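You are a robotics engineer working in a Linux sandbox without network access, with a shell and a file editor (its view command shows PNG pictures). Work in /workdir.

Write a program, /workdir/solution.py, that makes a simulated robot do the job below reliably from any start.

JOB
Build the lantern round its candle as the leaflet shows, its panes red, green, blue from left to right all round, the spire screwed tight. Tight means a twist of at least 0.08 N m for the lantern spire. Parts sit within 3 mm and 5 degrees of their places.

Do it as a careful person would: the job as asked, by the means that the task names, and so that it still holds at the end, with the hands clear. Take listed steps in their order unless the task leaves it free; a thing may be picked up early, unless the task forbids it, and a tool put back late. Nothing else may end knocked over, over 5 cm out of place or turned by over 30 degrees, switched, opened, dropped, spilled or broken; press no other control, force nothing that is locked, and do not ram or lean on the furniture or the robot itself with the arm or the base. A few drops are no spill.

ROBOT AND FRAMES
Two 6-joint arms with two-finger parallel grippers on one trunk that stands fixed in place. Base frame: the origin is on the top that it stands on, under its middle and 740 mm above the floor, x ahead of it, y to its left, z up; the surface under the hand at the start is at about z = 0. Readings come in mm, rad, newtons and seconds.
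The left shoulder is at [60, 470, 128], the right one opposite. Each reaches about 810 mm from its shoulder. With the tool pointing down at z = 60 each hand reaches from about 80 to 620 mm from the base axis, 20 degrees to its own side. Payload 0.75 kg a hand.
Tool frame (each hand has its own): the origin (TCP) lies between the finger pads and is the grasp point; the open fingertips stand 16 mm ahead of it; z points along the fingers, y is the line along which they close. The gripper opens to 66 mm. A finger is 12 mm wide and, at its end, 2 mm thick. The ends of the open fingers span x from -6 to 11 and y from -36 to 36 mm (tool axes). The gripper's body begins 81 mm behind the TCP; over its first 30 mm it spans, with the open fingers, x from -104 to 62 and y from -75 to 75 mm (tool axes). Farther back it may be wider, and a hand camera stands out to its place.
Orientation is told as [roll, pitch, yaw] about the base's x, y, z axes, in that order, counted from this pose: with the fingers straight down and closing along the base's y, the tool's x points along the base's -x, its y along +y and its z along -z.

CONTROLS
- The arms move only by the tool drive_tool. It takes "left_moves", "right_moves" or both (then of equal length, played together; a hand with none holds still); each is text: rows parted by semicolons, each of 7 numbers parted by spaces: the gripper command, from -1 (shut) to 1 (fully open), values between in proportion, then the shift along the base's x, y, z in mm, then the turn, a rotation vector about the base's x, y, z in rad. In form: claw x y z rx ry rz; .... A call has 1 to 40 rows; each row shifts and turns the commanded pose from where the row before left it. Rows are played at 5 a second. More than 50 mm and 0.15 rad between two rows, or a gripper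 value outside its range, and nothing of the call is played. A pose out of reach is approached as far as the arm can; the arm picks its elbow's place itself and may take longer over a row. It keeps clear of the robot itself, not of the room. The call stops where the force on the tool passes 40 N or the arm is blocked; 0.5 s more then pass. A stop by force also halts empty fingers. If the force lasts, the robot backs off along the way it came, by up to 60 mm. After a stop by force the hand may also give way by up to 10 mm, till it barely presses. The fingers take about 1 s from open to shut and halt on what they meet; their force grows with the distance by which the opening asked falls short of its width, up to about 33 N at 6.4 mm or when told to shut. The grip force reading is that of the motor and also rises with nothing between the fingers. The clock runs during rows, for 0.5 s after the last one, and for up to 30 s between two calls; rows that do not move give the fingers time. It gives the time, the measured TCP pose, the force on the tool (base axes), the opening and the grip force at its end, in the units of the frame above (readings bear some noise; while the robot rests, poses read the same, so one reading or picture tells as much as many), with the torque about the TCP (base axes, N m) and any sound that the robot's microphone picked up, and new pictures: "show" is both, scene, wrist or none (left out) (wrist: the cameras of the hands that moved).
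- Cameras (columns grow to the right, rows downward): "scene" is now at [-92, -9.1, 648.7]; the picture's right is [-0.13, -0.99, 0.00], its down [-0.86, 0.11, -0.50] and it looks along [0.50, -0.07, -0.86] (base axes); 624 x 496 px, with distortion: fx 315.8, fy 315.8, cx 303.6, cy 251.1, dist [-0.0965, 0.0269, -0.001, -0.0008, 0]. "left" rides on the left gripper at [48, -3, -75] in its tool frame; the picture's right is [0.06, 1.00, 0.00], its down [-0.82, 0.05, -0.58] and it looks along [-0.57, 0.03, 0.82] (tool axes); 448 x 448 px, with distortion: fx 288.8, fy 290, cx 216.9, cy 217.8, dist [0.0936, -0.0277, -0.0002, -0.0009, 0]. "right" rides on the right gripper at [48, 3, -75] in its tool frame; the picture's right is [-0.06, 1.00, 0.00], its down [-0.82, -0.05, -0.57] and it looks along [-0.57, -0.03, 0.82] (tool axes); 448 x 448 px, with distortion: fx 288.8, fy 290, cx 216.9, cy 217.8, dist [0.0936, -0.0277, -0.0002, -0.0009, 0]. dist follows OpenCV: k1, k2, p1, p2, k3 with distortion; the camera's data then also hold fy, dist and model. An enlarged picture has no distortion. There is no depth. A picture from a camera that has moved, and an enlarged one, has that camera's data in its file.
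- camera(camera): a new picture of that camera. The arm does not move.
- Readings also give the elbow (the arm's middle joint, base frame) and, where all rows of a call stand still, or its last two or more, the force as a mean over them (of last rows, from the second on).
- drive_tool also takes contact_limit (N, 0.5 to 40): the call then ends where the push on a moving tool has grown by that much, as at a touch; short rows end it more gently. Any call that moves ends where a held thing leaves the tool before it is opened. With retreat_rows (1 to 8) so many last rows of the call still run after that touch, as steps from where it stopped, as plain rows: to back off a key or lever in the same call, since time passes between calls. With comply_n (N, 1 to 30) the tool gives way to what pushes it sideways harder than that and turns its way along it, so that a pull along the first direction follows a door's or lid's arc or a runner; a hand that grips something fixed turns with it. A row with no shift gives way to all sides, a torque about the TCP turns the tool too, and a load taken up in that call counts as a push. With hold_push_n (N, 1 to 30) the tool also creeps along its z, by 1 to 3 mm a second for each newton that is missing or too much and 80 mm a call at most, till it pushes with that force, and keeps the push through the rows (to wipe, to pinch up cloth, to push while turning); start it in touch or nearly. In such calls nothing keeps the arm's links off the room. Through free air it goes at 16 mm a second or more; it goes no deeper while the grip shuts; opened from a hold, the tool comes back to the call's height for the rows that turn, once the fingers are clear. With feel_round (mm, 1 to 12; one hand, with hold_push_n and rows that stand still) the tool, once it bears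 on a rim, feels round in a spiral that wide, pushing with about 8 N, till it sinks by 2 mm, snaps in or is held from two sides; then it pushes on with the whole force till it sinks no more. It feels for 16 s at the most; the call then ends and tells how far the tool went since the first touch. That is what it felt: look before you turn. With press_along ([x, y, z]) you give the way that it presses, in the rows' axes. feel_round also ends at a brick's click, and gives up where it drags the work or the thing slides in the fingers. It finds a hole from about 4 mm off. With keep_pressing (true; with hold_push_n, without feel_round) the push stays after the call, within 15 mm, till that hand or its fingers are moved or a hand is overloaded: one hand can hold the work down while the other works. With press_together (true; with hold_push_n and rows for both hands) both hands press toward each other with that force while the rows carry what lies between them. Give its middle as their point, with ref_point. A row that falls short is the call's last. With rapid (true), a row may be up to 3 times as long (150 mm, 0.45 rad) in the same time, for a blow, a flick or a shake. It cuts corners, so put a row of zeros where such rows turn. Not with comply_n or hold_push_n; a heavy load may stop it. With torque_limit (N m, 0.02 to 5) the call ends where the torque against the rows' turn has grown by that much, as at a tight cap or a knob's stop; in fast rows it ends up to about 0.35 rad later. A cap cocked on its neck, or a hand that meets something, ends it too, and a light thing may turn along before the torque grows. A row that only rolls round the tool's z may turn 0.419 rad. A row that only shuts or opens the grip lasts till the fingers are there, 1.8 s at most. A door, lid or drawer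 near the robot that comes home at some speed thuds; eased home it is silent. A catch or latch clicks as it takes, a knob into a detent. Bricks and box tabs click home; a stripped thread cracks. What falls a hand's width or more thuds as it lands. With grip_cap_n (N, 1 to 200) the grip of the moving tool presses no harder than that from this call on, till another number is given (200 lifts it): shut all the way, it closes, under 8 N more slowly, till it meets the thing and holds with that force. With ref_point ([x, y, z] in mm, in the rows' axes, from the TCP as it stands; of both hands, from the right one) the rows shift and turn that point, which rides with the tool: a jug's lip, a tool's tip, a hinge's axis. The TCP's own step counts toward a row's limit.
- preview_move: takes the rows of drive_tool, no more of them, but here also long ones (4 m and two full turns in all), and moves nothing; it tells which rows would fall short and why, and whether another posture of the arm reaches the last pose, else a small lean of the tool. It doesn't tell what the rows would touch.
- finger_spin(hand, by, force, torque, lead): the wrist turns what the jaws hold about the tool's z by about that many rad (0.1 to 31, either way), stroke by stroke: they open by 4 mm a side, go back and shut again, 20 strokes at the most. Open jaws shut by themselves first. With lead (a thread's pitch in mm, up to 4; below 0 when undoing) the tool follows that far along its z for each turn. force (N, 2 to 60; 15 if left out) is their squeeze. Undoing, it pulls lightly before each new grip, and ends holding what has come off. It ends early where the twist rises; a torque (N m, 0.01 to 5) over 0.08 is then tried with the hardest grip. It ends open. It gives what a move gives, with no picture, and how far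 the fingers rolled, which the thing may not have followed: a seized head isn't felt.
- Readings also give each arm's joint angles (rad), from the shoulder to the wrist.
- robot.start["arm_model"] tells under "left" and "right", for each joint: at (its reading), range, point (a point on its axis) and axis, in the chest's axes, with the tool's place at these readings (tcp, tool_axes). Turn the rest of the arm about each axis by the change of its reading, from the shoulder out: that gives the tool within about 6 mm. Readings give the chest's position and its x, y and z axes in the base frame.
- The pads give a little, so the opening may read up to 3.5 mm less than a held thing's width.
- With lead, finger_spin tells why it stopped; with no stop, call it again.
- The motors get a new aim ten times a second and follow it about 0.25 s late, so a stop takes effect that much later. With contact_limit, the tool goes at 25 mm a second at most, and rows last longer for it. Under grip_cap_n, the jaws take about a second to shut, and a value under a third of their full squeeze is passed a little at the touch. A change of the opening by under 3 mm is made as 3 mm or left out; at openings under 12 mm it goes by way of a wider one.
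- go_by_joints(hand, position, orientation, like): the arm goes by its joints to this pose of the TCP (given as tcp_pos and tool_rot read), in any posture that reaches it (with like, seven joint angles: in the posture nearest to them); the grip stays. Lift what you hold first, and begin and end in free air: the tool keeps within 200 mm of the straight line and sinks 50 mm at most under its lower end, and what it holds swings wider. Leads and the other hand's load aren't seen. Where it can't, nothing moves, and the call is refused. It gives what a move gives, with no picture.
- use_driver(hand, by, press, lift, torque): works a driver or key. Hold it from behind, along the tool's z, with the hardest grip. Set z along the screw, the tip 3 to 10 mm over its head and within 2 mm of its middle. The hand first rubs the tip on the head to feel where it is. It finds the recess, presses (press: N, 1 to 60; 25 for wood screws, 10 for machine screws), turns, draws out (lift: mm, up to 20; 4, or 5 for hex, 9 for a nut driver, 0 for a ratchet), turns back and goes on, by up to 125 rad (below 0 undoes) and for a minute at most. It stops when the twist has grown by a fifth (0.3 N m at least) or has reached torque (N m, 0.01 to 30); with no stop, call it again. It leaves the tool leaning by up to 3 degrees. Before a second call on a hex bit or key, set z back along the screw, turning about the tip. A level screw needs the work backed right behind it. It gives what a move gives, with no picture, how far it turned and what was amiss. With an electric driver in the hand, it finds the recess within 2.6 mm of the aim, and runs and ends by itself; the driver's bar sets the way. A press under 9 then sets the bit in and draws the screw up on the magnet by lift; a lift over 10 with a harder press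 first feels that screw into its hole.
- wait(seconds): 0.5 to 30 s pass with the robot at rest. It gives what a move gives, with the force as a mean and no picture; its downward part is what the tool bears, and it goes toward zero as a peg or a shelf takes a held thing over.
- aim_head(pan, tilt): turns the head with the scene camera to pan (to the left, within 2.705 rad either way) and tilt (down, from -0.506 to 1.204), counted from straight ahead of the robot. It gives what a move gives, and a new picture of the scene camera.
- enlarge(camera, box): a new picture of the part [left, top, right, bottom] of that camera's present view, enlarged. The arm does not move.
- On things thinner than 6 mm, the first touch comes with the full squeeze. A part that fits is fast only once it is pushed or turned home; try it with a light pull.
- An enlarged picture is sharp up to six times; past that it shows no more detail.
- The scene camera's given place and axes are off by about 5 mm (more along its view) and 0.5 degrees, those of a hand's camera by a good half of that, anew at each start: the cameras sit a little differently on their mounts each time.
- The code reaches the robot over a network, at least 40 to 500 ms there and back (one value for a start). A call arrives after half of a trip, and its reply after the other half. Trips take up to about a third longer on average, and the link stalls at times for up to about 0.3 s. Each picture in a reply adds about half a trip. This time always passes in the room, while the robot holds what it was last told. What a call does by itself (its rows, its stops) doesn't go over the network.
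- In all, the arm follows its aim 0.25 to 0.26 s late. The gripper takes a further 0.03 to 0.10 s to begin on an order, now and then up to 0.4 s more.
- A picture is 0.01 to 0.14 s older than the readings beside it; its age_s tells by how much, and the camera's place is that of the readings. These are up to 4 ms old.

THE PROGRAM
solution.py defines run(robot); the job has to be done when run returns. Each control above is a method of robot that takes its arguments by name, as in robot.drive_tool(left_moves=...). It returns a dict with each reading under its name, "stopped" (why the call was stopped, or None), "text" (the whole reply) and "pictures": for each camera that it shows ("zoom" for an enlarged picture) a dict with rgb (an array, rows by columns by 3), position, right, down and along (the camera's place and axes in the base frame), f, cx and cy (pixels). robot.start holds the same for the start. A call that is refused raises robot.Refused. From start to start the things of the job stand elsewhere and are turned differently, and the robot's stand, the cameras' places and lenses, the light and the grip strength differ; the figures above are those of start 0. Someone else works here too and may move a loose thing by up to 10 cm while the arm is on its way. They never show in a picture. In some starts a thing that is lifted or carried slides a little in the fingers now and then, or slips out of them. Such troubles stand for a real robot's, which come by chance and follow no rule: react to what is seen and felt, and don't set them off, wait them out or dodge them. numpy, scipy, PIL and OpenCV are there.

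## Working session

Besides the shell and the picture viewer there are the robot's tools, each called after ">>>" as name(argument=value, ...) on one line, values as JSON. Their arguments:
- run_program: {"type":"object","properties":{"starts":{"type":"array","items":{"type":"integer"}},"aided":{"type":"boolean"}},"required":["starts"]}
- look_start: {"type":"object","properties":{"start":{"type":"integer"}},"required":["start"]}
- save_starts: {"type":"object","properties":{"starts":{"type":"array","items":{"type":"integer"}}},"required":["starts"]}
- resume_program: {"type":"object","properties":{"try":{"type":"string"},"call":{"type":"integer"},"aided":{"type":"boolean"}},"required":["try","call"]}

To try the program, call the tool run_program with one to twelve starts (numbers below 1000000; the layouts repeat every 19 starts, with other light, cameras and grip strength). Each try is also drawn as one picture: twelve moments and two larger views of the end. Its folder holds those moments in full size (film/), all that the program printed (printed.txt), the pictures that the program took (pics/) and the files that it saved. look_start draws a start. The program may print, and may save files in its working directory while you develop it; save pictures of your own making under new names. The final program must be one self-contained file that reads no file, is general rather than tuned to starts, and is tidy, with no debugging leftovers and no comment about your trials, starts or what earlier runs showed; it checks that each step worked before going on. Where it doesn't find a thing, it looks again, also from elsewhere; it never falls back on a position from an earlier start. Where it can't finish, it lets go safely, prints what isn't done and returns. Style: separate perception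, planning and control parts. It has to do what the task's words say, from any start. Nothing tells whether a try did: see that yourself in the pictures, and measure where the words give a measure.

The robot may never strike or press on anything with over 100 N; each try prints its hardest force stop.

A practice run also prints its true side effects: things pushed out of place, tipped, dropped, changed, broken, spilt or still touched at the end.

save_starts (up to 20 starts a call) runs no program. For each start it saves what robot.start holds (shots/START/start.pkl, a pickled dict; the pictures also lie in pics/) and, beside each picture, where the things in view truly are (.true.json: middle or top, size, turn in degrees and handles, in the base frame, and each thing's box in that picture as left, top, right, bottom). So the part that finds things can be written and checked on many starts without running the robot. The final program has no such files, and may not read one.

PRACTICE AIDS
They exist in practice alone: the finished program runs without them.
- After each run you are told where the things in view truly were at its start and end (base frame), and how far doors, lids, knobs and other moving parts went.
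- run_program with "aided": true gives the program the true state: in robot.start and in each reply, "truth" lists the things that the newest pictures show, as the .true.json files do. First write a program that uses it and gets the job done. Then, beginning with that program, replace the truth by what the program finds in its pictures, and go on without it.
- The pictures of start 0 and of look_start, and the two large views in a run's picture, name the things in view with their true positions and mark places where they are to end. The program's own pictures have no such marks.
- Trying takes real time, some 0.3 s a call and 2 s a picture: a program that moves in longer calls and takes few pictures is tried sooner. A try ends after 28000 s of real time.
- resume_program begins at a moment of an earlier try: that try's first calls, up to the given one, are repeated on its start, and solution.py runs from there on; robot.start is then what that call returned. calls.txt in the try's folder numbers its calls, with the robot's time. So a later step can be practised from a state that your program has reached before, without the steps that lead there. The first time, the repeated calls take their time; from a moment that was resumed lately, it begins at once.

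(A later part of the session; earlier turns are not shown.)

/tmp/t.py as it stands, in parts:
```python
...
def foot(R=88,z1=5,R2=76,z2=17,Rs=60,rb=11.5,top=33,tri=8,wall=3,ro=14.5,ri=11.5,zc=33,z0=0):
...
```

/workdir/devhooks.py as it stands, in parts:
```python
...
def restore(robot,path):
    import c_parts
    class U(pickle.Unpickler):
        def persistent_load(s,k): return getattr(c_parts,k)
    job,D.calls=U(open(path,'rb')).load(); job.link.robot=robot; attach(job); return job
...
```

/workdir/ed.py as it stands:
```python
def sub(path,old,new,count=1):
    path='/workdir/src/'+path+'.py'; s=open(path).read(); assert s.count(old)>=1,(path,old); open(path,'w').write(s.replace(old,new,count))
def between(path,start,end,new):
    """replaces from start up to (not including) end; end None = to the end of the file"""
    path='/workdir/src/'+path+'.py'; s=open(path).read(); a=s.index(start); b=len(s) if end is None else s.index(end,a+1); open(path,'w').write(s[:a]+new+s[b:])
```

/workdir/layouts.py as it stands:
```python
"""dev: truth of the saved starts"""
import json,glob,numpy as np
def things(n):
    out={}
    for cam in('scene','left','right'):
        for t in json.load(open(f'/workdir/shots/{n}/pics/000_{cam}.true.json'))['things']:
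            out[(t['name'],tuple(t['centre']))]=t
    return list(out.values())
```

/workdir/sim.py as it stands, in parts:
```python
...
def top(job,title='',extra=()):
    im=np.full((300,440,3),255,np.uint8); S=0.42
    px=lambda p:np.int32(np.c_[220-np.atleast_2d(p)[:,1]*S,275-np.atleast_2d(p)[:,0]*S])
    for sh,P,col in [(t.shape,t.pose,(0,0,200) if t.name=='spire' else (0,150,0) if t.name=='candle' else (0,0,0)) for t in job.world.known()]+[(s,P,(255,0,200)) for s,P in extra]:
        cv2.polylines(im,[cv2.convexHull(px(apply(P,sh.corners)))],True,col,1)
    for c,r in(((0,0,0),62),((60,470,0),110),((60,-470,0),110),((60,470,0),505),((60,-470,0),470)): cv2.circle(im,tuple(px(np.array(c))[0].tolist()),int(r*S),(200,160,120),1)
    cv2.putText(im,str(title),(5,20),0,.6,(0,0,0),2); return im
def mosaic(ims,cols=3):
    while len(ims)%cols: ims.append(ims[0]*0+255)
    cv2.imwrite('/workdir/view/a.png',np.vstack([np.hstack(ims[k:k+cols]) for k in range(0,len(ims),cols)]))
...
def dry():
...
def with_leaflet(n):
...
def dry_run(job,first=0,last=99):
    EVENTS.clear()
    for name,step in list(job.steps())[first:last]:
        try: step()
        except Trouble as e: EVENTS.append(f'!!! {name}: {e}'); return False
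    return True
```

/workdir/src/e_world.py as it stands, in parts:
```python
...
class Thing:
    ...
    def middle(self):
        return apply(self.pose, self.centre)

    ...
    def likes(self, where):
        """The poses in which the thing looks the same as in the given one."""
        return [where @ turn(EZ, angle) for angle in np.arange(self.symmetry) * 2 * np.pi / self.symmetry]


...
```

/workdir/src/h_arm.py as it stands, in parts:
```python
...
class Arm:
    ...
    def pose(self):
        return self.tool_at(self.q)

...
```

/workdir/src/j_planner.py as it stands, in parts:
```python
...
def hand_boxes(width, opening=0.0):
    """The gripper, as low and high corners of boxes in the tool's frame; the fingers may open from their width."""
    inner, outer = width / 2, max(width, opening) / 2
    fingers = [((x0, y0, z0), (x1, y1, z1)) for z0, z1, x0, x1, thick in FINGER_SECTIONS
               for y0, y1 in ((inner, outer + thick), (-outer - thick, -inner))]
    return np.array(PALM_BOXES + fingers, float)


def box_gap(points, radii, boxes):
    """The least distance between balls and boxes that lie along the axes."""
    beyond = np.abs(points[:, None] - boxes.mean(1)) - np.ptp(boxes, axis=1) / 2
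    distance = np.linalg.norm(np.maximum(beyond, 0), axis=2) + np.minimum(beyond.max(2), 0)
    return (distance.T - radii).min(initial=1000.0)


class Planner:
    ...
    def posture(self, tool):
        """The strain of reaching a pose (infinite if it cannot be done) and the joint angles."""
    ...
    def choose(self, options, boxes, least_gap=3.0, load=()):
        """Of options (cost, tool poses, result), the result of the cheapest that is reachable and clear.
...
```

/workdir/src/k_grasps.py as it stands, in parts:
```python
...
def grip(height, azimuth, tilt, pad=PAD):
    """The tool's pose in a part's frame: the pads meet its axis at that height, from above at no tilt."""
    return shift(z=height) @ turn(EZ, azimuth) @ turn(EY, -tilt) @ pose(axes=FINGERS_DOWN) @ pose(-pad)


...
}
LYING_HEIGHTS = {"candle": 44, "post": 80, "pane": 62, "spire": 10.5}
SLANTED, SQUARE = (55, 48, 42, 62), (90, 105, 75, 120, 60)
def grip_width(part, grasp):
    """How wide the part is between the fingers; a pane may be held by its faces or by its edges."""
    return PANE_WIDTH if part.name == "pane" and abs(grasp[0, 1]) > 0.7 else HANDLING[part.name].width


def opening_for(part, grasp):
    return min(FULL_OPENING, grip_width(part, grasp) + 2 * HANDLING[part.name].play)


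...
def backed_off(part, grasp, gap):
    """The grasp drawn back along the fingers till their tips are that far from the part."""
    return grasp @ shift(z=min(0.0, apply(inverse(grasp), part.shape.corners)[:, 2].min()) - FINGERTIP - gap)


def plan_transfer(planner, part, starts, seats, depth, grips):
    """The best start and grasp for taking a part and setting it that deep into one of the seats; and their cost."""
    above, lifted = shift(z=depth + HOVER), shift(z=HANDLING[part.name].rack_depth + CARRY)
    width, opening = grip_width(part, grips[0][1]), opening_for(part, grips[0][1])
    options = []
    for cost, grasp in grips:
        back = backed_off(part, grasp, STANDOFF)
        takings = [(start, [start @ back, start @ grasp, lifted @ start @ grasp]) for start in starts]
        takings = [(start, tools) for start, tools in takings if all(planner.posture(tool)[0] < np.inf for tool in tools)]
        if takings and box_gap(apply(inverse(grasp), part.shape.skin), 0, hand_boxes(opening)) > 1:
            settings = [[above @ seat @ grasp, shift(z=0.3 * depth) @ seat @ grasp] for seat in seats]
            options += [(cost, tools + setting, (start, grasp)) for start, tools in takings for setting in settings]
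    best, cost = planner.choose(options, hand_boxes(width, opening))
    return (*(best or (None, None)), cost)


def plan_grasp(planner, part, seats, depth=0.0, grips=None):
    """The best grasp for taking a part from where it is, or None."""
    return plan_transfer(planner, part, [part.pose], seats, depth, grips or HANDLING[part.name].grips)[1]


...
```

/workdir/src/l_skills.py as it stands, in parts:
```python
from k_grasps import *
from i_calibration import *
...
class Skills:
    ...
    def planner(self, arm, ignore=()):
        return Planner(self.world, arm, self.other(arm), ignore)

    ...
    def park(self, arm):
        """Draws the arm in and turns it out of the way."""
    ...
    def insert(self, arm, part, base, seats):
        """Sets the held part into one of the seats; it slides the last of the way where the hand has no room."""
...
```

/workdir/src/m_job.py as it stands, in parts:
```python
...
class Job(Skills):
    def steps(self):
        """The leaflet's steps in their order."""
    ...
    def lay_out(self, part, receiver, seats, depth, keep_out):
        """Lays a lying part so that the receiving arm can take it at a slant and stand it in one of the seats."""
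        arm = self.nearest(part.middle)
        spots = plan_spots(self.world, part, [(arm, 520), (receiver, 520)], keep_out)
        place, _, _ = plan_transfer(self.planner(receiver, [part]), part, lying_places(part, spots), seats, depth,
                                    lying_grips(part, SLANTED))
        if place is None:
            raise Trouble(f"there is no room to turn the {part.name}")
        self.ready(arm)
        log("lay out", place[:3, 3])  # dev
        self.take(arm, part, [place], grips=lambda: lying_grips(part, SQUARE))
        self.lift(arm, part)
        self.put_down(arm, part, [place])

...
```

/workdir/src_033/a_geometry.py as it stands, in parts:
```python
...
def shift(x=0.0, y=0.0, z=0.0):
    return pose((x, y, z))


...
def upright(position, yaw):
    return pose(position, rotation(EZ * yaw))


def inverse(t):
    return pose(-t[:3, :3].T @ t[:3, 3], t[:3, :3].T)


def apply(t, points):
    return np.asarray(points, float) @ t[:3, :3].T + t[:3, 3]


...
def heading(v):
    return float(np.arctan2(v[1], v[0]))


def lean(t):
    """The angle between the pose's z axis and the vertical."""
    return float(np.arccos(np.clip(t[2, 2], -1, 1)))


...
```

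```bash
cd /workdir; cat > t32.py <<'E'
from sim import *
dry()
ims=[]
for n in map(int,sys.argv[1:]):
    job=with_leaflet(n); W=job.world; dry_run(job,0,9); ims.append(top(job,n))
    base=W.foot.pose; L,Rr=job.arms; job.park(L); job.park(Rr)
    print(n,np.round(W.foot.middle[:2]),'dist R %.0f L %.0f'%tuple(np.linalg.norm((W.foot.middle-a.chain.shoulder)[:2]) for a in (Rr,L)),
      'rack R',[int(np.linalg.norm((p.middle-Rr.chain.shoulder)[:2])) for p in W.panes],'L',[int(np.linalg.norm((p.middle-L.chain.shoulder)[:2])) for p in W.panes])
    away=heading(W.foot.middle-Rr.chain.shoulder)
    for off in (0,10,20,30):
        W.foot.put(upright(base[:3,3],away+(off-30)*DEG)); out=[]
        for k in (5,0,1):
            s=''
            for arm in (Rr,L):
                for p in W.panes:
                    c=plan_transfer(job.planner(arm,[p]),p,[p.pose],[W.foot.pose@x for x in p.likes(SLOTS[k])],96,HANDLING['pane'].grips)[2]
                    s+='.' if c==np.inf else '%x'%min(15,int(c))
                s+=' '
            out.append('%+4d: %s'%((k if k<3 else -1)*60+off,s))
        print('   ',' | '.join(out),flush=True)
mosaic(ims)
E
python t32.py 2 9 10 12 17 16; ls runs/038_start50 | head -20
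```

```text
2 [165.  50.] dist R 531 L 433 rack R [323, 250, 404, 410, 240, 330] L [652, 760, 586, 630, 722, 693]
     -60: 333333 ..48..  |   +0: ...... ..48..  |  +60: 333333 ..48.. 
     -50: 444444 ..48..  |  +10: ...... ..48..  |  +70: 222222 ..48.. 
     -40: 555555 ..48..  |  +20: ...... ..48..  |  +80: 222222 ..48.. 
     -30: .8..8. ..48..  |  +30: .8..8. ..48..  |  +90: 111211 ..48.. 
9 [165.  20.] dist R 501 L 462 rack R [293, 271, 368, 398, 223, 330] L [688, 782, 607, 624, 769, 703]
     -60: 222222 ..95..  |   +0: ...... ..75..  |  +60: 222222 ..75.. 
     -50: 222222 ..65..  |  +10: ...... ..65..  |  +70: 111111 ..65.. 
     -40: 333333 ..45..  |  +20: 656556 ..45..  |  +80: 111111 ..55.. 
     -30: 444444 ..45..  |  +30: 444444 ..45..  |  +90: 111111 ..45.. 
10 [165.  15.] dist R 496 L 467 rack R [311, 279, 388, 415, 238, 344] L [690, 793, 615, 647, 767, 719]
     -60: 111111 ..58..  |   +0: ...... ..58..  |  +60: 111111 ..58.. 
     -50: 222222 ..58..  |  +10: ...... ..48..  |  +70: 111111 ..5... 
     -40: 222222 ..58..  |  +20: 555555 ..48..  |  +80: 111111 ..5... 
     -30: 333333 ..58..  |  +30: 333333 ..48..  |  +90: 111111 ..58.. 
12 [165.  50.] dist R 530 L 433 rack R [365, 318, 445, 466, 287, 390] L [642, 747, 571, 611, 715, 677]
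     -60: 333333 ..25..  |   +0: ...... ..25..  |  +60: 333333 ..25.. 
     -50: 444444 ..25..  |  +10: ...... ..25..  |  +70: 222222 ..25.. 
     -40: 555555 ..25..  |  +20: ...... ..25..  |  +80: 222222 ..25.. 
     -30: .8..8. ..25..  |  +30: .8..8. ..25..  |  +90: 222222 ..25.. 
17 [165.  10.] dist R 491 L 472 rack R [287, 263, 362, 393, 216, 324] L [701, 799, 622, 644, 781, 721]
     -60: 111111 ..57..  |   +0: ...... ..57..  |  +60: 111111 ..57.. 
     -50: 222222 ...7..  |  +10: .8.98. ...7..  |  +70: 111111 ...7.. 
     -40: 222222 ...7..  |  +20: 444444 ...7..  |  +80: 111111 ...7.. 
     -30: 333333 ..5...  |  +30: 333333 ..57..  |  +90: 111111 ..57.. 
16 [180. -25.] dist R 461 L 509 rack R [260, 311, 301, 359, 241, 325] L [755, 818, 676, 658, 834, 739]
     -60: 111111 ......  |   +0: 222222 ......  |  +60: 111111 ...... 
     -50: 111111 ......  |  +10: 222222 ......  |  +70: 111111 ...... 
     -40: 111111 ......  |  +20: 111111 ......  |  +80: 111111 ...... 
     -30: 111111 ...7..  |  +30: 111111 ...7..  |  +90: 111111 ...8.. 
calls.txt
ck
film
film.png
lag.pkl
log.txt
ov
pics
play.pkl
printed.txt
solution.py
```

```bash
cd /workdir; cp -r src src_038; grep CHECKPOINT runs/038_start47/log.txt | tr '\n' ';'; cat > /tmp/e.py <<'E'
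import sys; sys.path.insert(0,'/workdir')
from ed import *
sub('k_grasps','''LYING_HEIGHTS = {''','''# Held by its edges, a pane can be set in with the hand leaning across it, which reaches the far slots.
HANDLING["pane"].grips += [(2 + (tilt / 24) ** 2, grip(82, side * np.pi / 2, tilt * DEG))
                           for tilt in (16, 24, 32, 40, 48) for side in (-1, 1)]
LYING_HEIGHTS = {''')
between('k_grasps','def plan_transfer(','def plan_grasp(','''def plan_transfer(planner, part, starts, seats, depth, grips):
    """The best start and grasp for taking a part and setting it that deep into one of the seats."""
    above, lifted = shift(z=depth + HOVER), shift(z=HANDLING[part.name].rack_depth + CARRY)
    options = {}
    for cost, grasp in grips:
        back, opening = backed_off(part, grasp, STANDOFF), opening_for(part, grasp)
        takings = [(start, [start @ back, start @ grasp, lifted @ start @ grasp]) for start in starts]
        takings = [(start, tools) for start, tools in takings if all(planner.posture(tool)[0] < np.inf for tool in tools)]
        if takings and box_gap(apply(inverse(grasp), part.shape.skin), 0, hand_boxes(opening)) > 1:
            settings = [[above @ seat @ grasp, shift(z=0.3 * depth) @ seat @ grasp] for seat in seats]
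            options.setdefault((grip_width(part, grasp), opening), []).extend(
                (cost, tools + setting, (start, grasp)) for start, tools in takings for setting in settings)
    choices = [planner.choose(alike, hand_boxes(*widths)) for widths, alike in options.items()]
    return min(choices, key=lambda choice: choice[1], default=(None,))[0] or (None, None)


''')
sub('m_job','place, _, _ = plan_transfer','place, _ = plan_transfer')
E
python /tmp/e.py; cat > t33.py <<'E'
from sim import *
dry()
for n in map(int,sys.argv[1:]):
    job=with_leaflet(n); W=job.world; dry_run(job,0,9)
    base=shift(y=8)@W.foot.pose; L,Rr=job.arms; job.park(L); job.park(Rr)
    away=heading(W.foot.middle-Rr.chain.shoulder); print(n)
    for off in (0,10,20,30):
        W.foot.put(upright(base[:3,3],away+(off-30)*DEG)); out=[]
        for k in (5,0,1):
            s=''
            for p in W.panes:
                g=plan_grasp(job.planner(Rr,[p]),p,[W.foot.pose@x for x in p.likes(SLOTS[k])],96)
                s+=' ...' if g is None else ' %s%2d'%('E' if grip_width(p,g)>9 else 'f',180-lean(g)/DEG+.5)
            out.append('%+4d:%s'%((k if k<3 else -1)*60+off,s))
        print('   ',' | '.join(out),flush=True)
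E
python t33.py 2 9 12
```

```text
  12.2 c13 CHECKPOINT 0 call 13; 117.3 c49 CHECKPOINT 1 call 49; 144.7 c66 CHECKPOINT 2 call 66; 174.8 c83 CHECKPOINT 3 call 83; 211.9 c103 CHECKPOINT 4 call 103; 245.3 c123 CHECKPOINT 5 call 123; 276.2 c140 CHECKPOINT 6 call 140; 305.4 c157 CHECKPOINT 7 call 157; 334.4 c174 CHECKPOINT 8 call 174; 413.0 c207 CHECKPOINT 9 call 207;2
     -60: f16 f16 f16 f16 f16 f16 |   +0: E24 E32 E24 E24 E24 E24 |  +60: f16 f16 f16 f16 f16 f16
     -50: f24 f24 f24 f24 f24 f24 |  +10: E24 E32 E24 E24 E32 E32 |  +70: f16 f16 f16 f16 f16 f16
     -40: E32 E32 E32 E32 E32 E32 |  +20: E32 E32 E32 E32 E32 E32 |  +80: f16 f16 f16 f16 f16 f16
     -30: E32 E32 E32 E32 E32 E32 |  +30: E32 E32 E32 E32 E32 E32 |  +90: f16 f16 f16 f16 f16 f16
9
     -60: f 8 f 8 f 8 f 8 f 8 f 8 |   +0: E24 E24 E24 E24 E24 E24 |  +60: f 8 f 8 f 8 f 8 f 8 f 8
     -50: f16 f16 f16 f16 f16 f16 |  +10: E24 E24 E24 E24 E24 E24 |  +70: f 8 f 8 f 8 f 8 f 8 f 8
     -40: f16 f16 f16 f16 f16 f16 |  +20: E24 E24 E24 E24 E24 E24 |  +80: f 8 f 8 f 8 f 8 f 8 f 8
     -30: f24 f24 f24 f24 f24 f24 |  +30: f24 f24 f24 f24 f24 f24 |  +90: f 8 f 8 f 8 f 8 f 8 f 8
12
     -60: f16 f16 f16 f16 f16 f16 |   +0: E24 E32 E24 E24 E32 E32 |  +60: f16 f16 f16 f16 f16 f16
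     -50: f24 f24 f24 f24 f24 f24 |  +10: E32 E32 E24 E24 E32 E32 |  +70: f16 f16 f16 f16 f16 f16
     -40: E32 E32 E32 E32 E32 E32 |  +20: E32 E32 E32 E24 E32 E32 |  +80: f16 f16 f16 f16 f16 f16
     -30: E32 E32 E32 E32 E32 E32 |  +30: E32 E32 E32 E32 E32 E32 |  +90: f16 f16 f16 f16 f16 f16
```

```bash
cd /workdir; cat > solution.py <<'E'
import sys; sys.path[:0]=['/workdir','/workdir/src']
from m_job import *
def run(robot):
    job=restore(robot,'/workdir/runs/038_start47/ck/8.pkl')
    H=HANDLING['pane']; H.grips=[g for g in H.grips if abs(g[1][0,1])>0.7]
    for name,step in list(job.steps())[9:15]:
        log('==',name)
        try: step()
        except Trouble as e: log('TROUBLE',e); break
E
```

```text
(no output)
```

>>> resume_program(try="038_start47", call=174)

```text
start 47: the program ran to its end; ended at 514 s after 87 calls; force stops 0; side effects: none; picture: runs/039_start47/film.png
truly, at the start (base frame, mm): lantern foot middle [322.0, 57.0, 17.0], turned -174.0 degrees; candle stub middle [89.0, 75.0, 30.0], turned -100.0 degrees; lantern post middle [192.0, 336.0, 66.0], turned 31.0 degrees; lantern post middle [222.0, 285.0, 66.0], turned 31.0 degrees; lantern post middle [253.0, 233.0, 66.0], turned 31.0 degrees; lantern post middle [243.0, 367.0, 66.0], turned 31.0 degrees; lantern post middle [274.0, 315.0, 66.0], turned 31.0 degrees; lantern post middle [305.0, 264.0, 66.0], turned 31.0 degrees; red pane middle [188.0, -206.0, 57.0], turned -89.0 degrees; green pane middle [260.0, -286.0, 57.0], turned -89.0 degrees; blue pane middle [186.0, -124.0, 57.0], turned -89.0 degrees; red pane middle [256.0, -123.0, 57.0], turned -89.0 degrees; green pane middle [190.0, -288.0, 57.0], turned -89.0 degrees; blue pane middle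 [258.0, -205.0, 57.0], turned -89.0 degrees; lantern roof middle [411.0, -207.0, 40.0], turned 68.0 degrees; lantern spire middle [97.0, 268.0, 14.0], turned 161.0 degrees
truly, at the end (base frame, mm): lantern foot middle [165.0, 26.0, 17.0], turned -164.0 degrees; candle stub middle [165.0, 27.0, 46.0], turned -113.0 degrees; lantern post middle [206.0, 70.0, 73.0], turned 46.0 degrees; lantern post middle [123.0, -17.0, 73.0], turned -14.0 degrees; lantern post middle [181.0, -31.0, 73.0], turned -73.0 degrees; lantern post middle [148.0, 84.0, 73.0], turned -14.0 degrees; lantern post middle [107.0, 41.0, 73.0], turned -73.0 degrees; red pane middle [215.0, 41.0, 80.0], turned 106.0 degrees; green pane middle [261.0, -286.0, 57.0], turned -88.0 degrees; blue pane middle [186.0, -124.0, 57.0], turned -88.0 degrees; red pane middle [256.0, -123.0, 57.0], turned -88.0 degrees; green pane middle [178.0, 77.0, 80.0], turned -14.0 degrees; blue pane middle [127.0, 62.0, 80.0], turned 47.0 degrees; lantern roof middle [411.0, -207.0, 40.0], turned 68.0 degrees; lantern spire middle [97.0, 268.0, 14.0], turned 161.0 degrees; post block middle [248.0, 300.0, 13.0], turned -59.0 degrees
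```

```bash
cd /workdir; grep -v CHECK runs/039_start47/log.txt | cut -c1-150 | head -100
```

```text
 334.4 c174 == slide in pane 1 (red)
 348.5 c180   fingers 1.00 [2.81 1.47 0.01]
 348.5 c181   calibration [0.87]
 355.2 c184   calibration [0.87 0.84]
 364.4 c187   calibration [0.87 0.84 0.83]
 375.9 c190   calibration [0.87 0.84 0.83 0.9 ]
 375.9 c190 calibrated right [-25.14  -0.93  -4.76  68.04  17.76 -64.05] misfit 1.11
 383.9 c193 [1] pane rack sup 0.71 n 662 [-1.09  3.02 -0.45  0.52  1.6   0.43]
 387.4 c194 at pane [ 0.67 -1.1  -0.42 -0.2   0.14 -0.03] tilt 25.73
 389.5 c195 width 50.70
 402.1 c199 [2] held pane sup 1.00 n 199 [-0.11 -0.4   0.06 -0.4   0.43 -0.19]
 402.1 c200 [3] foot sup 1.00 n 58 [ 0.17 -1.11  0.12  0.06 -0.01  0.65]
 406.0 c201   over [  0.09   0.37 101.4 ]
 408.0 c202   lower 89.00 [ 0.14  0.52 90.12] [ 2.1 12.   4.3]
 408.0 c203 [4] held pane sup 0.99 n 181 [ 0.02  0.    0.   -0.02 -0.01 -0.06]
 408.0 c203   seen [ 0.18  0.68 90.12]
 412.0 c204   lower 27.00 [ 0.27 -0.42 26.83] [1.1 1.8 1.8]
 415.2 c207 [5] pane sup 1.00 n 57 [-0.56  0.36 -2.21 -0.32  1.15 -0.64]
 415.2 c207   seated [-0.56  0.36 -2.21]
 415.2 c207 == slide in pane 2 (green)
 420.9 c210 [6] pane rack sup 0.73 n 680 [-2.8  -3.28  1.47 -0.77 -0.43  0.29]
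 424.3 c211 at pane [-0.59  1.25  0.84  0.12  0.06 -0.44] tilt 22.76
 426.4 c212 width 50.70
 434.4 c216 [7] held pane sup 0.98 n 196 [ 1.11  3.51 -2.74 -0.39 -0.16  0.  ]
 434.4 c217 [8] foot sup 1.00 n 40 [ 1.2   0.61 -0.55 -0.17  0.04 -0.56]
 438.3 c218   over [  0.77   0.94 106.26]
 439.6 c219   over [  0.65   1.25 103.85]
 441.0 c220   over [  0.27   0.27 103.48]
 443.2 c221   lower 89.00 [-0.11  1.89 92.53] [ 1.8 10.9  2.4]
 447.9 c225 [9] held pane sup 0.98 n 196 [-0.01  0.03  0.01  0.02  0.01 -0.  ]
 447.9 c226 [10] foot sup 1.00 n 74 [-0.19  0.19 -0.53 -0.18 -0.03  0.12]
 451.6 c227   over [  0.04   0.92 107.05]
 454.0 c228   lower 89.00 [ 0.12 -0.13 92.66] [2.1 9.8 2.7]
 458.7 c232 [11] held pane sup 0.97 n 193 [-0.01 -0.    0.01 -0.    0.    0.01]
 458.7 c233 [12] foot sup 1.00 n 69 [ 0.49 -1.11 -0.96 -0.34  0.07  0.09]
 462.5 c234   over [  0.44   1.51 105.56]
 463.9 c235   over [  0.27   1.06 105.86]
 465.3 c236   over [  0.3    0.05 103.15]
 467.5 c237   lower 89.00 [ 0.33  0.92 90.38] [0.2 2.5 3.1]
 467.5 c238 [13] held pane sup 0.97 n 179 [-0.   -0.01  0.    0.03 -0.01 -0.06]
 467.5 c238   seen [ 0.48  0.94 90.39]
 471.5 c239   lower 25.00 [ 0.7   0.47 26.22] [-0.2  0.7  1.7]
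 474.7 c242 [14] pane sup 0.98 n 58 [-0.18  1.99 -2.84 -1.63  0.41 -0.15]
 474.7 c242   seated [-0.18  1.99 -2.84]
 474.7 c242 == slide in pane 3 (blue)
 481.5 c245 [15] pane rack sup 0.86 n 781 [ 2.11  0.24  0.71  0.16  0.66 -0.15]
 484.9 c246 at pane [ 0.44  0.15  0.87  0.36 -0.02 -0.17] tilt 22.19
 486.8 c247 width 50.70
 498.3 c251 [16] held pane sup 0.85 n 169 [ 0.2   0.69 -0.31 -0.13 -0.89  0.02]
 498.3 c252 [17] foot sup 1.00 n 86 [-0.84  3.13  2.51  0.62  0.33  0.04]
 502.0 c253   over [  0.62  -0.97 104.15]
 503.4 c254   over [  0.78  -1.15 103.27]
 504.7 c255   over [  0.31  -0.02 100.58]
 506.7 c256   lower 89.00 [ 0.9  -1.24 88.04] [ 2.3 12.9  3. ]
 506.7 c257 [18] held pane sup 0.87 n 156 [-0.03 -0.05  0.07 -0.04  0.06  0.09]
 506.7 c257   seen [ 1.01 -1.26 88.11]
 510.7 c258   lower 27.00 [-0.34 -0.21 26.59] [1.3 1.5 3.6]
 513.9 c261 [19] pane sup 0.50 n 29 [-0.47 -1.17  0.04  0.01  0.    0.78]
 513.9 c261 TROUBLE the pane is not where it was
```

```bash
cd /workdir; cat src/d_fit.py src/b_shape.py; sed -n 1,200p src/a_geometry.py | grep -E '^(def|[A-Z])' 
```

```text
from b_shape import *
# =============================================================================
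# Perception: fitting a model to the edges in pictures
# =============================================================================


LINEAR_LIGHT = ((np.arange(256) / 255) ** 2.2).astype(np.float32)
FAINT_EDGE, CLEAR_EDGE = 0.02, 0.08


class View:
    """A picture without distortion, and the pose of its camera in some frame."""

    def __init__(self, picture, camera=None):
        rgb = np.ascontiguousarray(picture["rgb"])
        self.f, self.cx, self.cy = picture["f"], picture["cx"], picture["cy"]
        if picture.get("dist") is not None:
            lens = np.array([[self.f, 0, self.cx], [0, picture["fy"], self.cy], [0, 0, 1]])
            plain = np.array([[self.f, 0, self.cx], [0, self.f, self.cy], [0, 0, 1]])
            maps = cv2.initUndistortRectifyMap(lens, np.asarray(picture["dist"], float), None, plain,
                                               rgb.shape[1::-1], cv2.CV_32FC1)
            rgb = cv2.remap(rgb, *maps, cv2.INTER_CUBIC, borderMode=cv2.BORDER_REPLICATE)
        self.rgb = rgb
        self.size = np.array(rgb.shape[1::-1])
        self.light = cv2.GaussianBlur(LINEAR_LIGHT[rgb], (0, 0), 0.7)
        self.place(reported_camera(picture) if camera is None else camera)

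    def place(self, camera):
        self.camera = camera
        self.eye = camera[:3, 3]

    def project(self, points):
        local = (np.asarray(points, float) - self.eye) @ self.camera[:3, :3]
        return local[..., :2] / np.maximum(local[..., 2:], 1.0) * self.f + (self.cx, self.cy)

    def rays(self, pixels):
        flat = (np.asarray(pixels, float) - (self.cx, self.cy)) / self.f
        return unit(np.concatenate([flat, np.ones_like(flat[..., :1])], -1)) @ self.camera[:3, :3].T

    def at_height(self, pixels, z):
        rays = self.rays(pixels)
        return self.eye + rays * (z - self.eye[2]) / rays[..., 2:]

    def contains(self, pixels, border=3):
        return ((pixels >= border) & (pixels <= self.size - 1 - border)).all(-1)

    def sample(self, pixels):
        pixels = pixels.astype(np.float32)
        return cv2.remap(self.light, pixels[..., 0], pixels[..., 1], cv2.INTER_LINEAR,
                         borderMode=cv2.BORDER_REPLICATE)


def reported_camera(picture):
    axes = np.array([picture["right"], picture["down"], picture["along"]], float).T
    return pose(picture["position"], Rotation.from_matrix(axes).as_matrix())


def frame(lens, camera, points, border):
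    """The part of a camera's picture that holds the points and a border in mm; all of it without points."""
    size = np.array(lens["rgb"].shape[1::-1])
    if points is None:
        return (0, 0, *size)
    local = apply(inverse(camera), points)
    depth = np.maximum(local[:, 2:], 20.0)
    flat = np.clip(local[:, :2] / depth, -1.2, 1.2)
    pixels = flat * (1 + lens["dist"][0] * (flat ** 2).sum(1, keepdims=True)) * lens["f"] + (lens["cx"], lens["cy"])
    pad = border * lens["f"] / depth
    low, high = np.clip((pixels - pad).min(0), 0, size), np.clip((pixels + pad).max(0), 0, size)
    side = np.minimum(np.maximum(high - low, max(size.min() / 6, 0.6 * (high - low).max())), size)
    low = np.clip((low + high - side) / 2, 0, size - side)
    return (*low, *(low + side))


class Outline:
    """The edges of a shape that a view shows, and the steps of colour found near them."""

    def __init__(self, view, shape, where, screens=()):
        self.view = view
        eye = apply(inverse(where), view.eye)
        points, tangents, weights = shape.edges(eye)
        placed = apply(where, points)
        pixels = view.project(placed)
        along = view.project(apply(where, points + 0.1 * tangents)) - pixels
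        scale = view.f / np.linalg.norm(placed - view.eye, axis=1)
        keep = view.contains(pixels) & (np.linalg.norm(along, axis=1) > 0.015 * scale)
        keep[keep] = ~shape.hides(eye, points[keep], -0.12)
        for screen, screen_pose, margin in screens:
            local = inverse(screen_pose)
            keep[keep] = ~screen.hides(apply(local, view.eye), apply(local, placed[keep]), margin)
        self.keep = keep
        self.points, self.weights = points[keep], weights[keep]
        self.pixels, self.scale = pixels[keep], scale[keep]
        self.along = unit(along[keep])
        self.normals = self.along[:, ::-1] * (1, -1)

    def search(self, reach):
        """Keeps the clearest few steps of colour within reach pixels of each edge point."""
        reach = int(np.clip(np.ceil(reach), 2, 40))
        across = np.arange(-reach - 2, reach + 3)
        line = self.pixels[:, None] + across[None, :, None] * self.normals[:, None]
        colours = sum(self.view.sample(line + side * self.along[:, None]) for side in (-1.5, 0, 1.5)) / 3
        slope = np.linalg.norm(colours[:, 2:] - colours[:, :-2], axis=2) / 2
        before, middle, after = slope[:, :-2], slope[:, 1:-1], slope[:, 2:]
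        contrast = middle / (colours[:, 2:-2].max(2) + 0.03)
        peaks = np.where((middle >= before) & (middle > after), contrast, 0)
        best = np.argsort(-peaks, axis=1)[:, :4]
        before, middle, after, peaks = (np.take_along_axis(a, best, 1) for a in (before, middle, after, peaks))
        fine = 0.5 * (before - after) / np.minimum(before - 2 * middle + after, -1e-9)
        self.offsets = best - reach + np.clip(fine, -0.5, 0.5)
        self.strength = np.clip((peaks - FAINT_EDGE) / (CLEAR_EDGE - FAINT_EDGE), 0, 1)

    def match(self, where, tolerance):
        """Residuals in pixels, their trust (0 to 1) and their derivatives by a step of the pose."""
        view = self.view
        placed = apply(where, self.points)
        moved = ((view.project(placed) - self.pixels) * self.normals).sum(1)
        gaps = self.offsets - moved[:, None]
        trust = self.strength * np.clip(1 - (gaps / tolerance) ** 2, 0, 1) ** 2
        best = trust.argmax(1)[:, None]
        local = (placed - view.eye) @ view.camera[:3, :3]
        depthwise = -(self.normals * local[:, :2]).sum(1) / local[:, 2]
        by_shift = np.c_[self.normals, depthwise] * (view.f / local[:, 2:]) @ view.camera[:3, :3].T
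        jacobian = np.c_[by_shift, np.cross(placed - where[:3, 3], by_shift)]
        return np.take_along_axis(gaps, best, 1)[:, 0], np.take_along_axis(trust, best, 1)[:, 0], jacobian


class Fit:
    """A fitted pose, with the share and the number of edge points that bear it out."""

    def __init__(self, where, support, count, information):
        self.pose, self.support, self.count, self.information = where, support, count, information


def spread(shift_mm, turn_rad, axes=np.eye(3)):
    """The information matrix of a pose with these standard deviations along and about the axes."""
    out = np.zeros((6, 6))
    for k, sigma in ((0, shift_mm), (3, turn_rad)):
        out[k:k + 3, k:k + 3] = axes @ np.diag(np.broadcast_to(sigma, 3) ** -2.0) @ axes.T
    return out


def fit(views, shape, guess, prior, reach, screens=(), anchor=None):
    """Refines a pose whose edges lie within reach mm of those in the views."""
    where = guess
    anchor = guess if anchor is None else anchor
    result = Fit(guess, 0.0, 0, prior)
    for stage in (reach, 0.5 * reach, 0.2 * reach, 0.0):
        outlines = [o for o in (Outline(v, shape, where, screens) for v in views) if len(o.points)]
        if not outlines:
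            return result
        tolerances = [max(1.5, max(stage, 0.25) * np.median(o.scale)) for o in outlines]
        for outline, tolerance in zip(outlines, tolerances):
            outline.search(tolerance)
        for _ in range(4):
            information, pull = prior.copy(), prior @ difference(anchor, where)
            information[3:, 3:] += 1e8 * shape.turned * np.outer(where[:3, 2], where[:3, 2])
            agree = total = count = 0.0
            for outline, tolerance in zip(outlines, tolerances):
                gaps, trust, jacobian = outline.match(where, tolerance)
                weights = trust * outline.weights / (0.5 * tolerance) ** 2
                information += jacobian.T @ (jacobian * weights[:, None])
                pull += jacobian.T @ (weights * gaps)
                agree += outline.weights @ (trust > 0.15)
                total += outline.weights.sum()
                count += (trust > 0.15).sum()
            where = nudged(where, np.linalg.solve(information, pull))
        result = Fit(where, agree / total, int(count), information)
    return result


class EdgeMaps:
    """For each of twelve directions, how clearly each cell of a shrunk view lies on an edge with that normal."""

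    def __init__(self, view, where, grain):
        self.shrink = max(1.0, grain * view.f / np.linalg.norm(where - view.eye))
        small = cv2.resize(view.rgb, None, fx=1 / self.shrink, fy=1 / self.shrink, interpolation=cv2.INTER_AREA)
        small = cv2.GaussianBlur(small.astype(np.float32), (0, 0), 0.6)
        gx, gy = (cv2.Sobel(small, cv2.CV_32F, *order) / 8 for order in ((1, 0), (0, 1)))
        xx, yy, xy = (gx * gx).sum(2), (gy * gy).sum(2), (gx * gy).sum(2)
        normal = 0.5 * np.arctan2(2 * xy, xx - yy)
        clear = np.clip(np.sqrt(xx + yy) / (small.max(2) + 60) / 0.05 - 0.2, 0, 1)
        maps = [clear * (np.cos(normal - np.float32(k * np.pi / 12)) ** 8 - 0.3) for k in range(12)]
        self.maps = np.array([cv2.GaussianBlur(m, (0, 0), 0.7) for m in maps])

    def cells(self, pixels):
        return np.round((pixels + 0.5) / self.shrink - 0.5).astype(int)

    @staticmethod
    def directions(outline):
        return np.round(np.arctan2(outline.normals[:, 1], outline.normals[:, 0]) * 12 / np.pi).astype(int) % 12


def best_guesses(view, shape, guesses, reach, screens=(), grain=1.0, count=1, normal=EZ):
    """Slides each guess by up to reach mm in a plane; gives those that meet the most edges."""
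    edges = EdgeMaps(view, apply(guesses[0], shape.points.mean(0)), grain)
    steps = int(np.ceil(reach / grain))
    steps = min(steps, int(np.ceil(reach * view.f / np.linalg.norm(guesses[0][:3, 3] - view.eye) / edges.shrink)) + 1)
    maps = np.pad(edges.maps, ((0, 0), (steps + 2,) * 2, (steps + 2,) * 2))
    side = 2 * steps + 1
    ranked = []
    for guess in guesses:
        outline = Outline(view, shape, guess, screens)
        if len(outline.points) < 10:
            continue
        score = np.zeros((side, side), np.float32)
        for (column, row), k, weight in zip(edges.cells(outline.pixels) + 2, edges.directions(outline), outline.weights):
            score += weight * maps[k, row:row + side, column:column + side]
        row, column = np.unravel_index(score.argmax(), score.shape)
        middle = apply(guess, outline.points.mean(0)) - view.eye
        ray = view.rays(view.project(view.eye + middle) + edges.shrink * np.array([column - steps, row - steps]))
        slid = pose(ray * (middle @ normal) / (ray @ normal) - middle) @ guess
        ranked.append((score.max() / (outline.weights.sum() + 10), slid))
    ranked.sort(key=lambda entry: -entry[0])
    return [where for _, where in ranked[:count]] or guesses[:1]


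def best_shifts(view, shape, guesses, shifts, screens, count):
    """Of all guesses with all shifts, some that meet the most edges and are not alike."""
    edges = EdgeMaps(view, apply(guesses[0], shape.points.mean(0)), 0.6)
    maps = np.pad(edges.maps, ((0, 0), (1, 1), (1, 1)))
    ranked = []
    for guess in guesses:
        outline = Outline(view, shape, guess, screens)
        cells = edges.cells(view.project(apply(guess, outline.points) + shifts[:, None])) + 1
        cells = np.clip(cells, 0, np.array(maps.shape[:0:-1]) - 1)
        scores = maps[edges.directions(outline), cells[..., 1], cells[..., 0]] @ outline.weights
        ranked += [(scores[k] / (outline.weights.sum() + 10), pose(shifts[k]) @ guess) for k in np.argsort(-scores)[:8]]
    chosen = []
    for _, where in sorted(ranked, key=lambda entry: -entry[0]):
        if all(np.abs(apply(where, shape.bounds) - apply(other, shape.bounds)).max() > 2.5 for other in chosen):
            chosen.append(where)
            if len(chosen) == count:
                break
    return chosen
from a_geometry import *
# =============================================================================
# Perception: models of the things, as edges to look for and solids that hide them
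# =============================================================================


class Shape:
    def __init__(self, spacing=2.0, turned=False):
        self.spacing, self.turned = spacing, turned
        self.points = np.zeros((0, 3))
        self.tangents = np.zeros((0, 3))
        self.weights = np.zeros(0)
        self.cones = []
        self.solids = []

    def _add(self, points, tangents, weights):
        self.points = np.vstack([self.points, points])
        self.tangents = np.vstack([self.tangents, np.broadcast_to(tangents, points.shape)])
        self.weights = np.r_[self.weights, np.broadcast_to(weights, len(points))]

    def _fractions(self, length, spacing):
        count = max(2, int(length / (spacing or self.spacing) + 0.37))
        return (np.arange(count) + 0.5) / count

    def line(self, a, b, weight=1.0, spacing=None):
        a, b = np.asarray(a, float), np.asarray(b, float)
        along = self._fractions(np.linalg.norm(b - a), spacing)
        self._add(a + along[:, None] * (b - a), unit(b - a), weight)

    def loop(self, corners, weight=1.0, spacing=None):
        for a, b in zip(corners, np.roll(corners, -1, 0)):
            self.line(a, b, weight, spacing)

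    def arc(self, centre, radius, start=0.0, end=2 * np.pi, weight=1.0, spacing=None):
        angles = start + (end - start) * self._fractions(radius * (end - start), spacing)
        self._add(np.asarray(centre) + polar(radius, angles), polar(1, angles + np.pi / 2), weight)

    def hull(self, corners):
        """Adds the convex hull of the corners as a solid."""
        corners = np.asarray(corners, float)
        planes = np.unique(np.round(ConvexHull(corners).equations, 5), axis=0)
        middle = corners.mean(0)
        self.solids.append((planes, middle, np.linalg.norm(corners - middle, axis=1).max(), corners))

    def box(self, low, high, weight=1.0, spacing=None):
        corners = box_corners(low, high)
        for a in range(8):
            for bit in (1, 2, 4):
                if weight and not a & bit:
                    self.line(corners[a], corners[a | bit], weight, spacing)
        self.hull(corners)

    def cone(self, xy, z0, r0, z1, r1, weight=1.0, spacing=None):
        """Adds a round solid with an axis along z; its outline depends on the view."""
        centre = np.array([xy[0], xy[1], 0.0])
        if weight:
            along = self._fractions(np.hypot(z1 - z0, r1 - r0), spacing)
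            self.cones.append((centre, z0 + along * (z1 - z0), r0 + along * (r1 - r0),
                               (r1 - r0) / (z1 - z0), weight))
        angles = np.arange(20) * np.pi / 10
        self.hull(centre + np.vstack([polar(r0, angles, z0), polar(r1, angles, z1)]))

    def include(self, other, where, weight=1.0):
        """Adds another shape that stands upright at the given pose."""
        self._add(apply(where, other.points), other.tangents @ where[:3, :3].T, weight * other.weights)
        for centre, z, r, slope, cone_weight in other.cones:
            self.cones.append((apply(where, centre) * (1, 1, 0), z + where[2, 3], r, slope, weight * cone_weight))
        for planes, middle, radius, corners in other.solids:
            self.solids.append((planes @ inverse(where), apply(where, middle), radius, apply(where, corners)))

    @cached_property
    def corners(self):
        return np.vstack([solid[3] for solid in self.solids])

    @cached_property
    def bounds(self):
        return np.array([self.corners.min(0), self.corners.max(0)])

    @cached_property
    def skin(self):
        """Points spread over the surface of the solids."""
        pitch = np.clip(np.ptp(self.bounds, axis=0).max() / 22, 5, 20)
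        points = []
        for _, _, _, corners in self.solids:
            for triangle in corners[ConvexHull(corners).simplices]:
                n = 1 + int(np.linalg.norm(triangle - np.roll(triangle, 1, 0), axis=1).max() / pitch)
                shares = np.array([(a, b, n - a - b) for a in range(n + 1) for b in range(n + 1 - a)]) / n
                points.append(shares @ triangle)
        points = np.vstack(points)
        points = points[np.argsort(-np.linalg.norm(points - self.bounds.mean(0), axis=1))]
        return points[np.unique(np.floor(points / pitch), axis=0, return_index=True)[1]]

    def edges(self, eye):
        """Points, tangents and weights of all edges as seen from eye, hidden ones included."""
        points, tangents, weights = [self.points], [self.tangents], [self.weights]
        for centre, z, r, slope, weight in self.cones:
            e = eye - centre
            cosine = (r[0] + slope * (e[2] - z[0])) / (np.hypot(e[0], e[1]) + 1e-9)
            if abs(cosine) < 0.97:
                for side in (-1, 1):
                    angle = heading(e) + side * np.arccos(cosine)
                    points.append(centre + polar(r, angle, z))
                    tangents.append(np.tile(unit(polar(slope, angle, 1.0)), (len(z), 1)))
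                    weights.append(np.full(len(z), weight))
        return np.vstack(points), np.vstack(tangents), np.concatenate(weights)

    def hides(self, eye, points, margin):
        """Which points lie behind the solids, when these are grown by margin."""
        hidden = np.zeros(len(points), bool)
        rays = points - eye
        length2 = (rays ** 2).sum(1)
        for planes, middle, radius, _ in self.solids:
            nearest = np.clip(rays @ (middle - eye) / length2, 0, 1)
            miss = np.linalg.norm(eye + nearest[:, None] * rays - middle, axis=1)
            near = np.flatnonzero((miss < radius + abs(margin)) & ~hidden)
            if not len(near):
                continue
            rate = rays[near] @ planes[:, :3].T
            rate[np.abs(rate) < 1e-9] = 1e-9
            crossing = -(planes[:, :3] @ eye + planes[:, 3] - margin) / rate
            enter = np.where(rate < 0, crossing, 0).max(1)
            leave = np.where(rate > 0, crossing, 1).min(1)
            hidden[near] = np.maximum(enter, 0) < np.minimum(leave, 1)
        return hidden


def hexagon(radius, z):
    return polar(radius, np.arange(6) * SIXTH, z)


def box_corners(low, high):
    return np.array([[x, y, z] for x in (low[0], high[0]) for y in (low[1], high[1])
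                     for z in (low[2], high[2])], float)
EX, EY, EZ = np.eye(3)
DEG = np.pi / 180
SIXTH = np.pi / 3
FINGERS_DOWN = np.diag([-1.0, 1.0, -1.0])
def unit(v):
def wrap(angle, period=2 * np.pi):
def polar(radius, angle, z=0.0):
def rotation(vector):
def rotation_vector(matrix):
def pose(position=(0, 0, 0), axes=None):
def shift(x=0.0, y=0.0, z=0.0):
def turn(axis, angle):
def upright(position, yaw):
def inverse(t):
def apply(t, points):
def nudged(t, step):
def difference(goal, t):
def heading(v):
def lean(t):
def turn_between(a, b):
```

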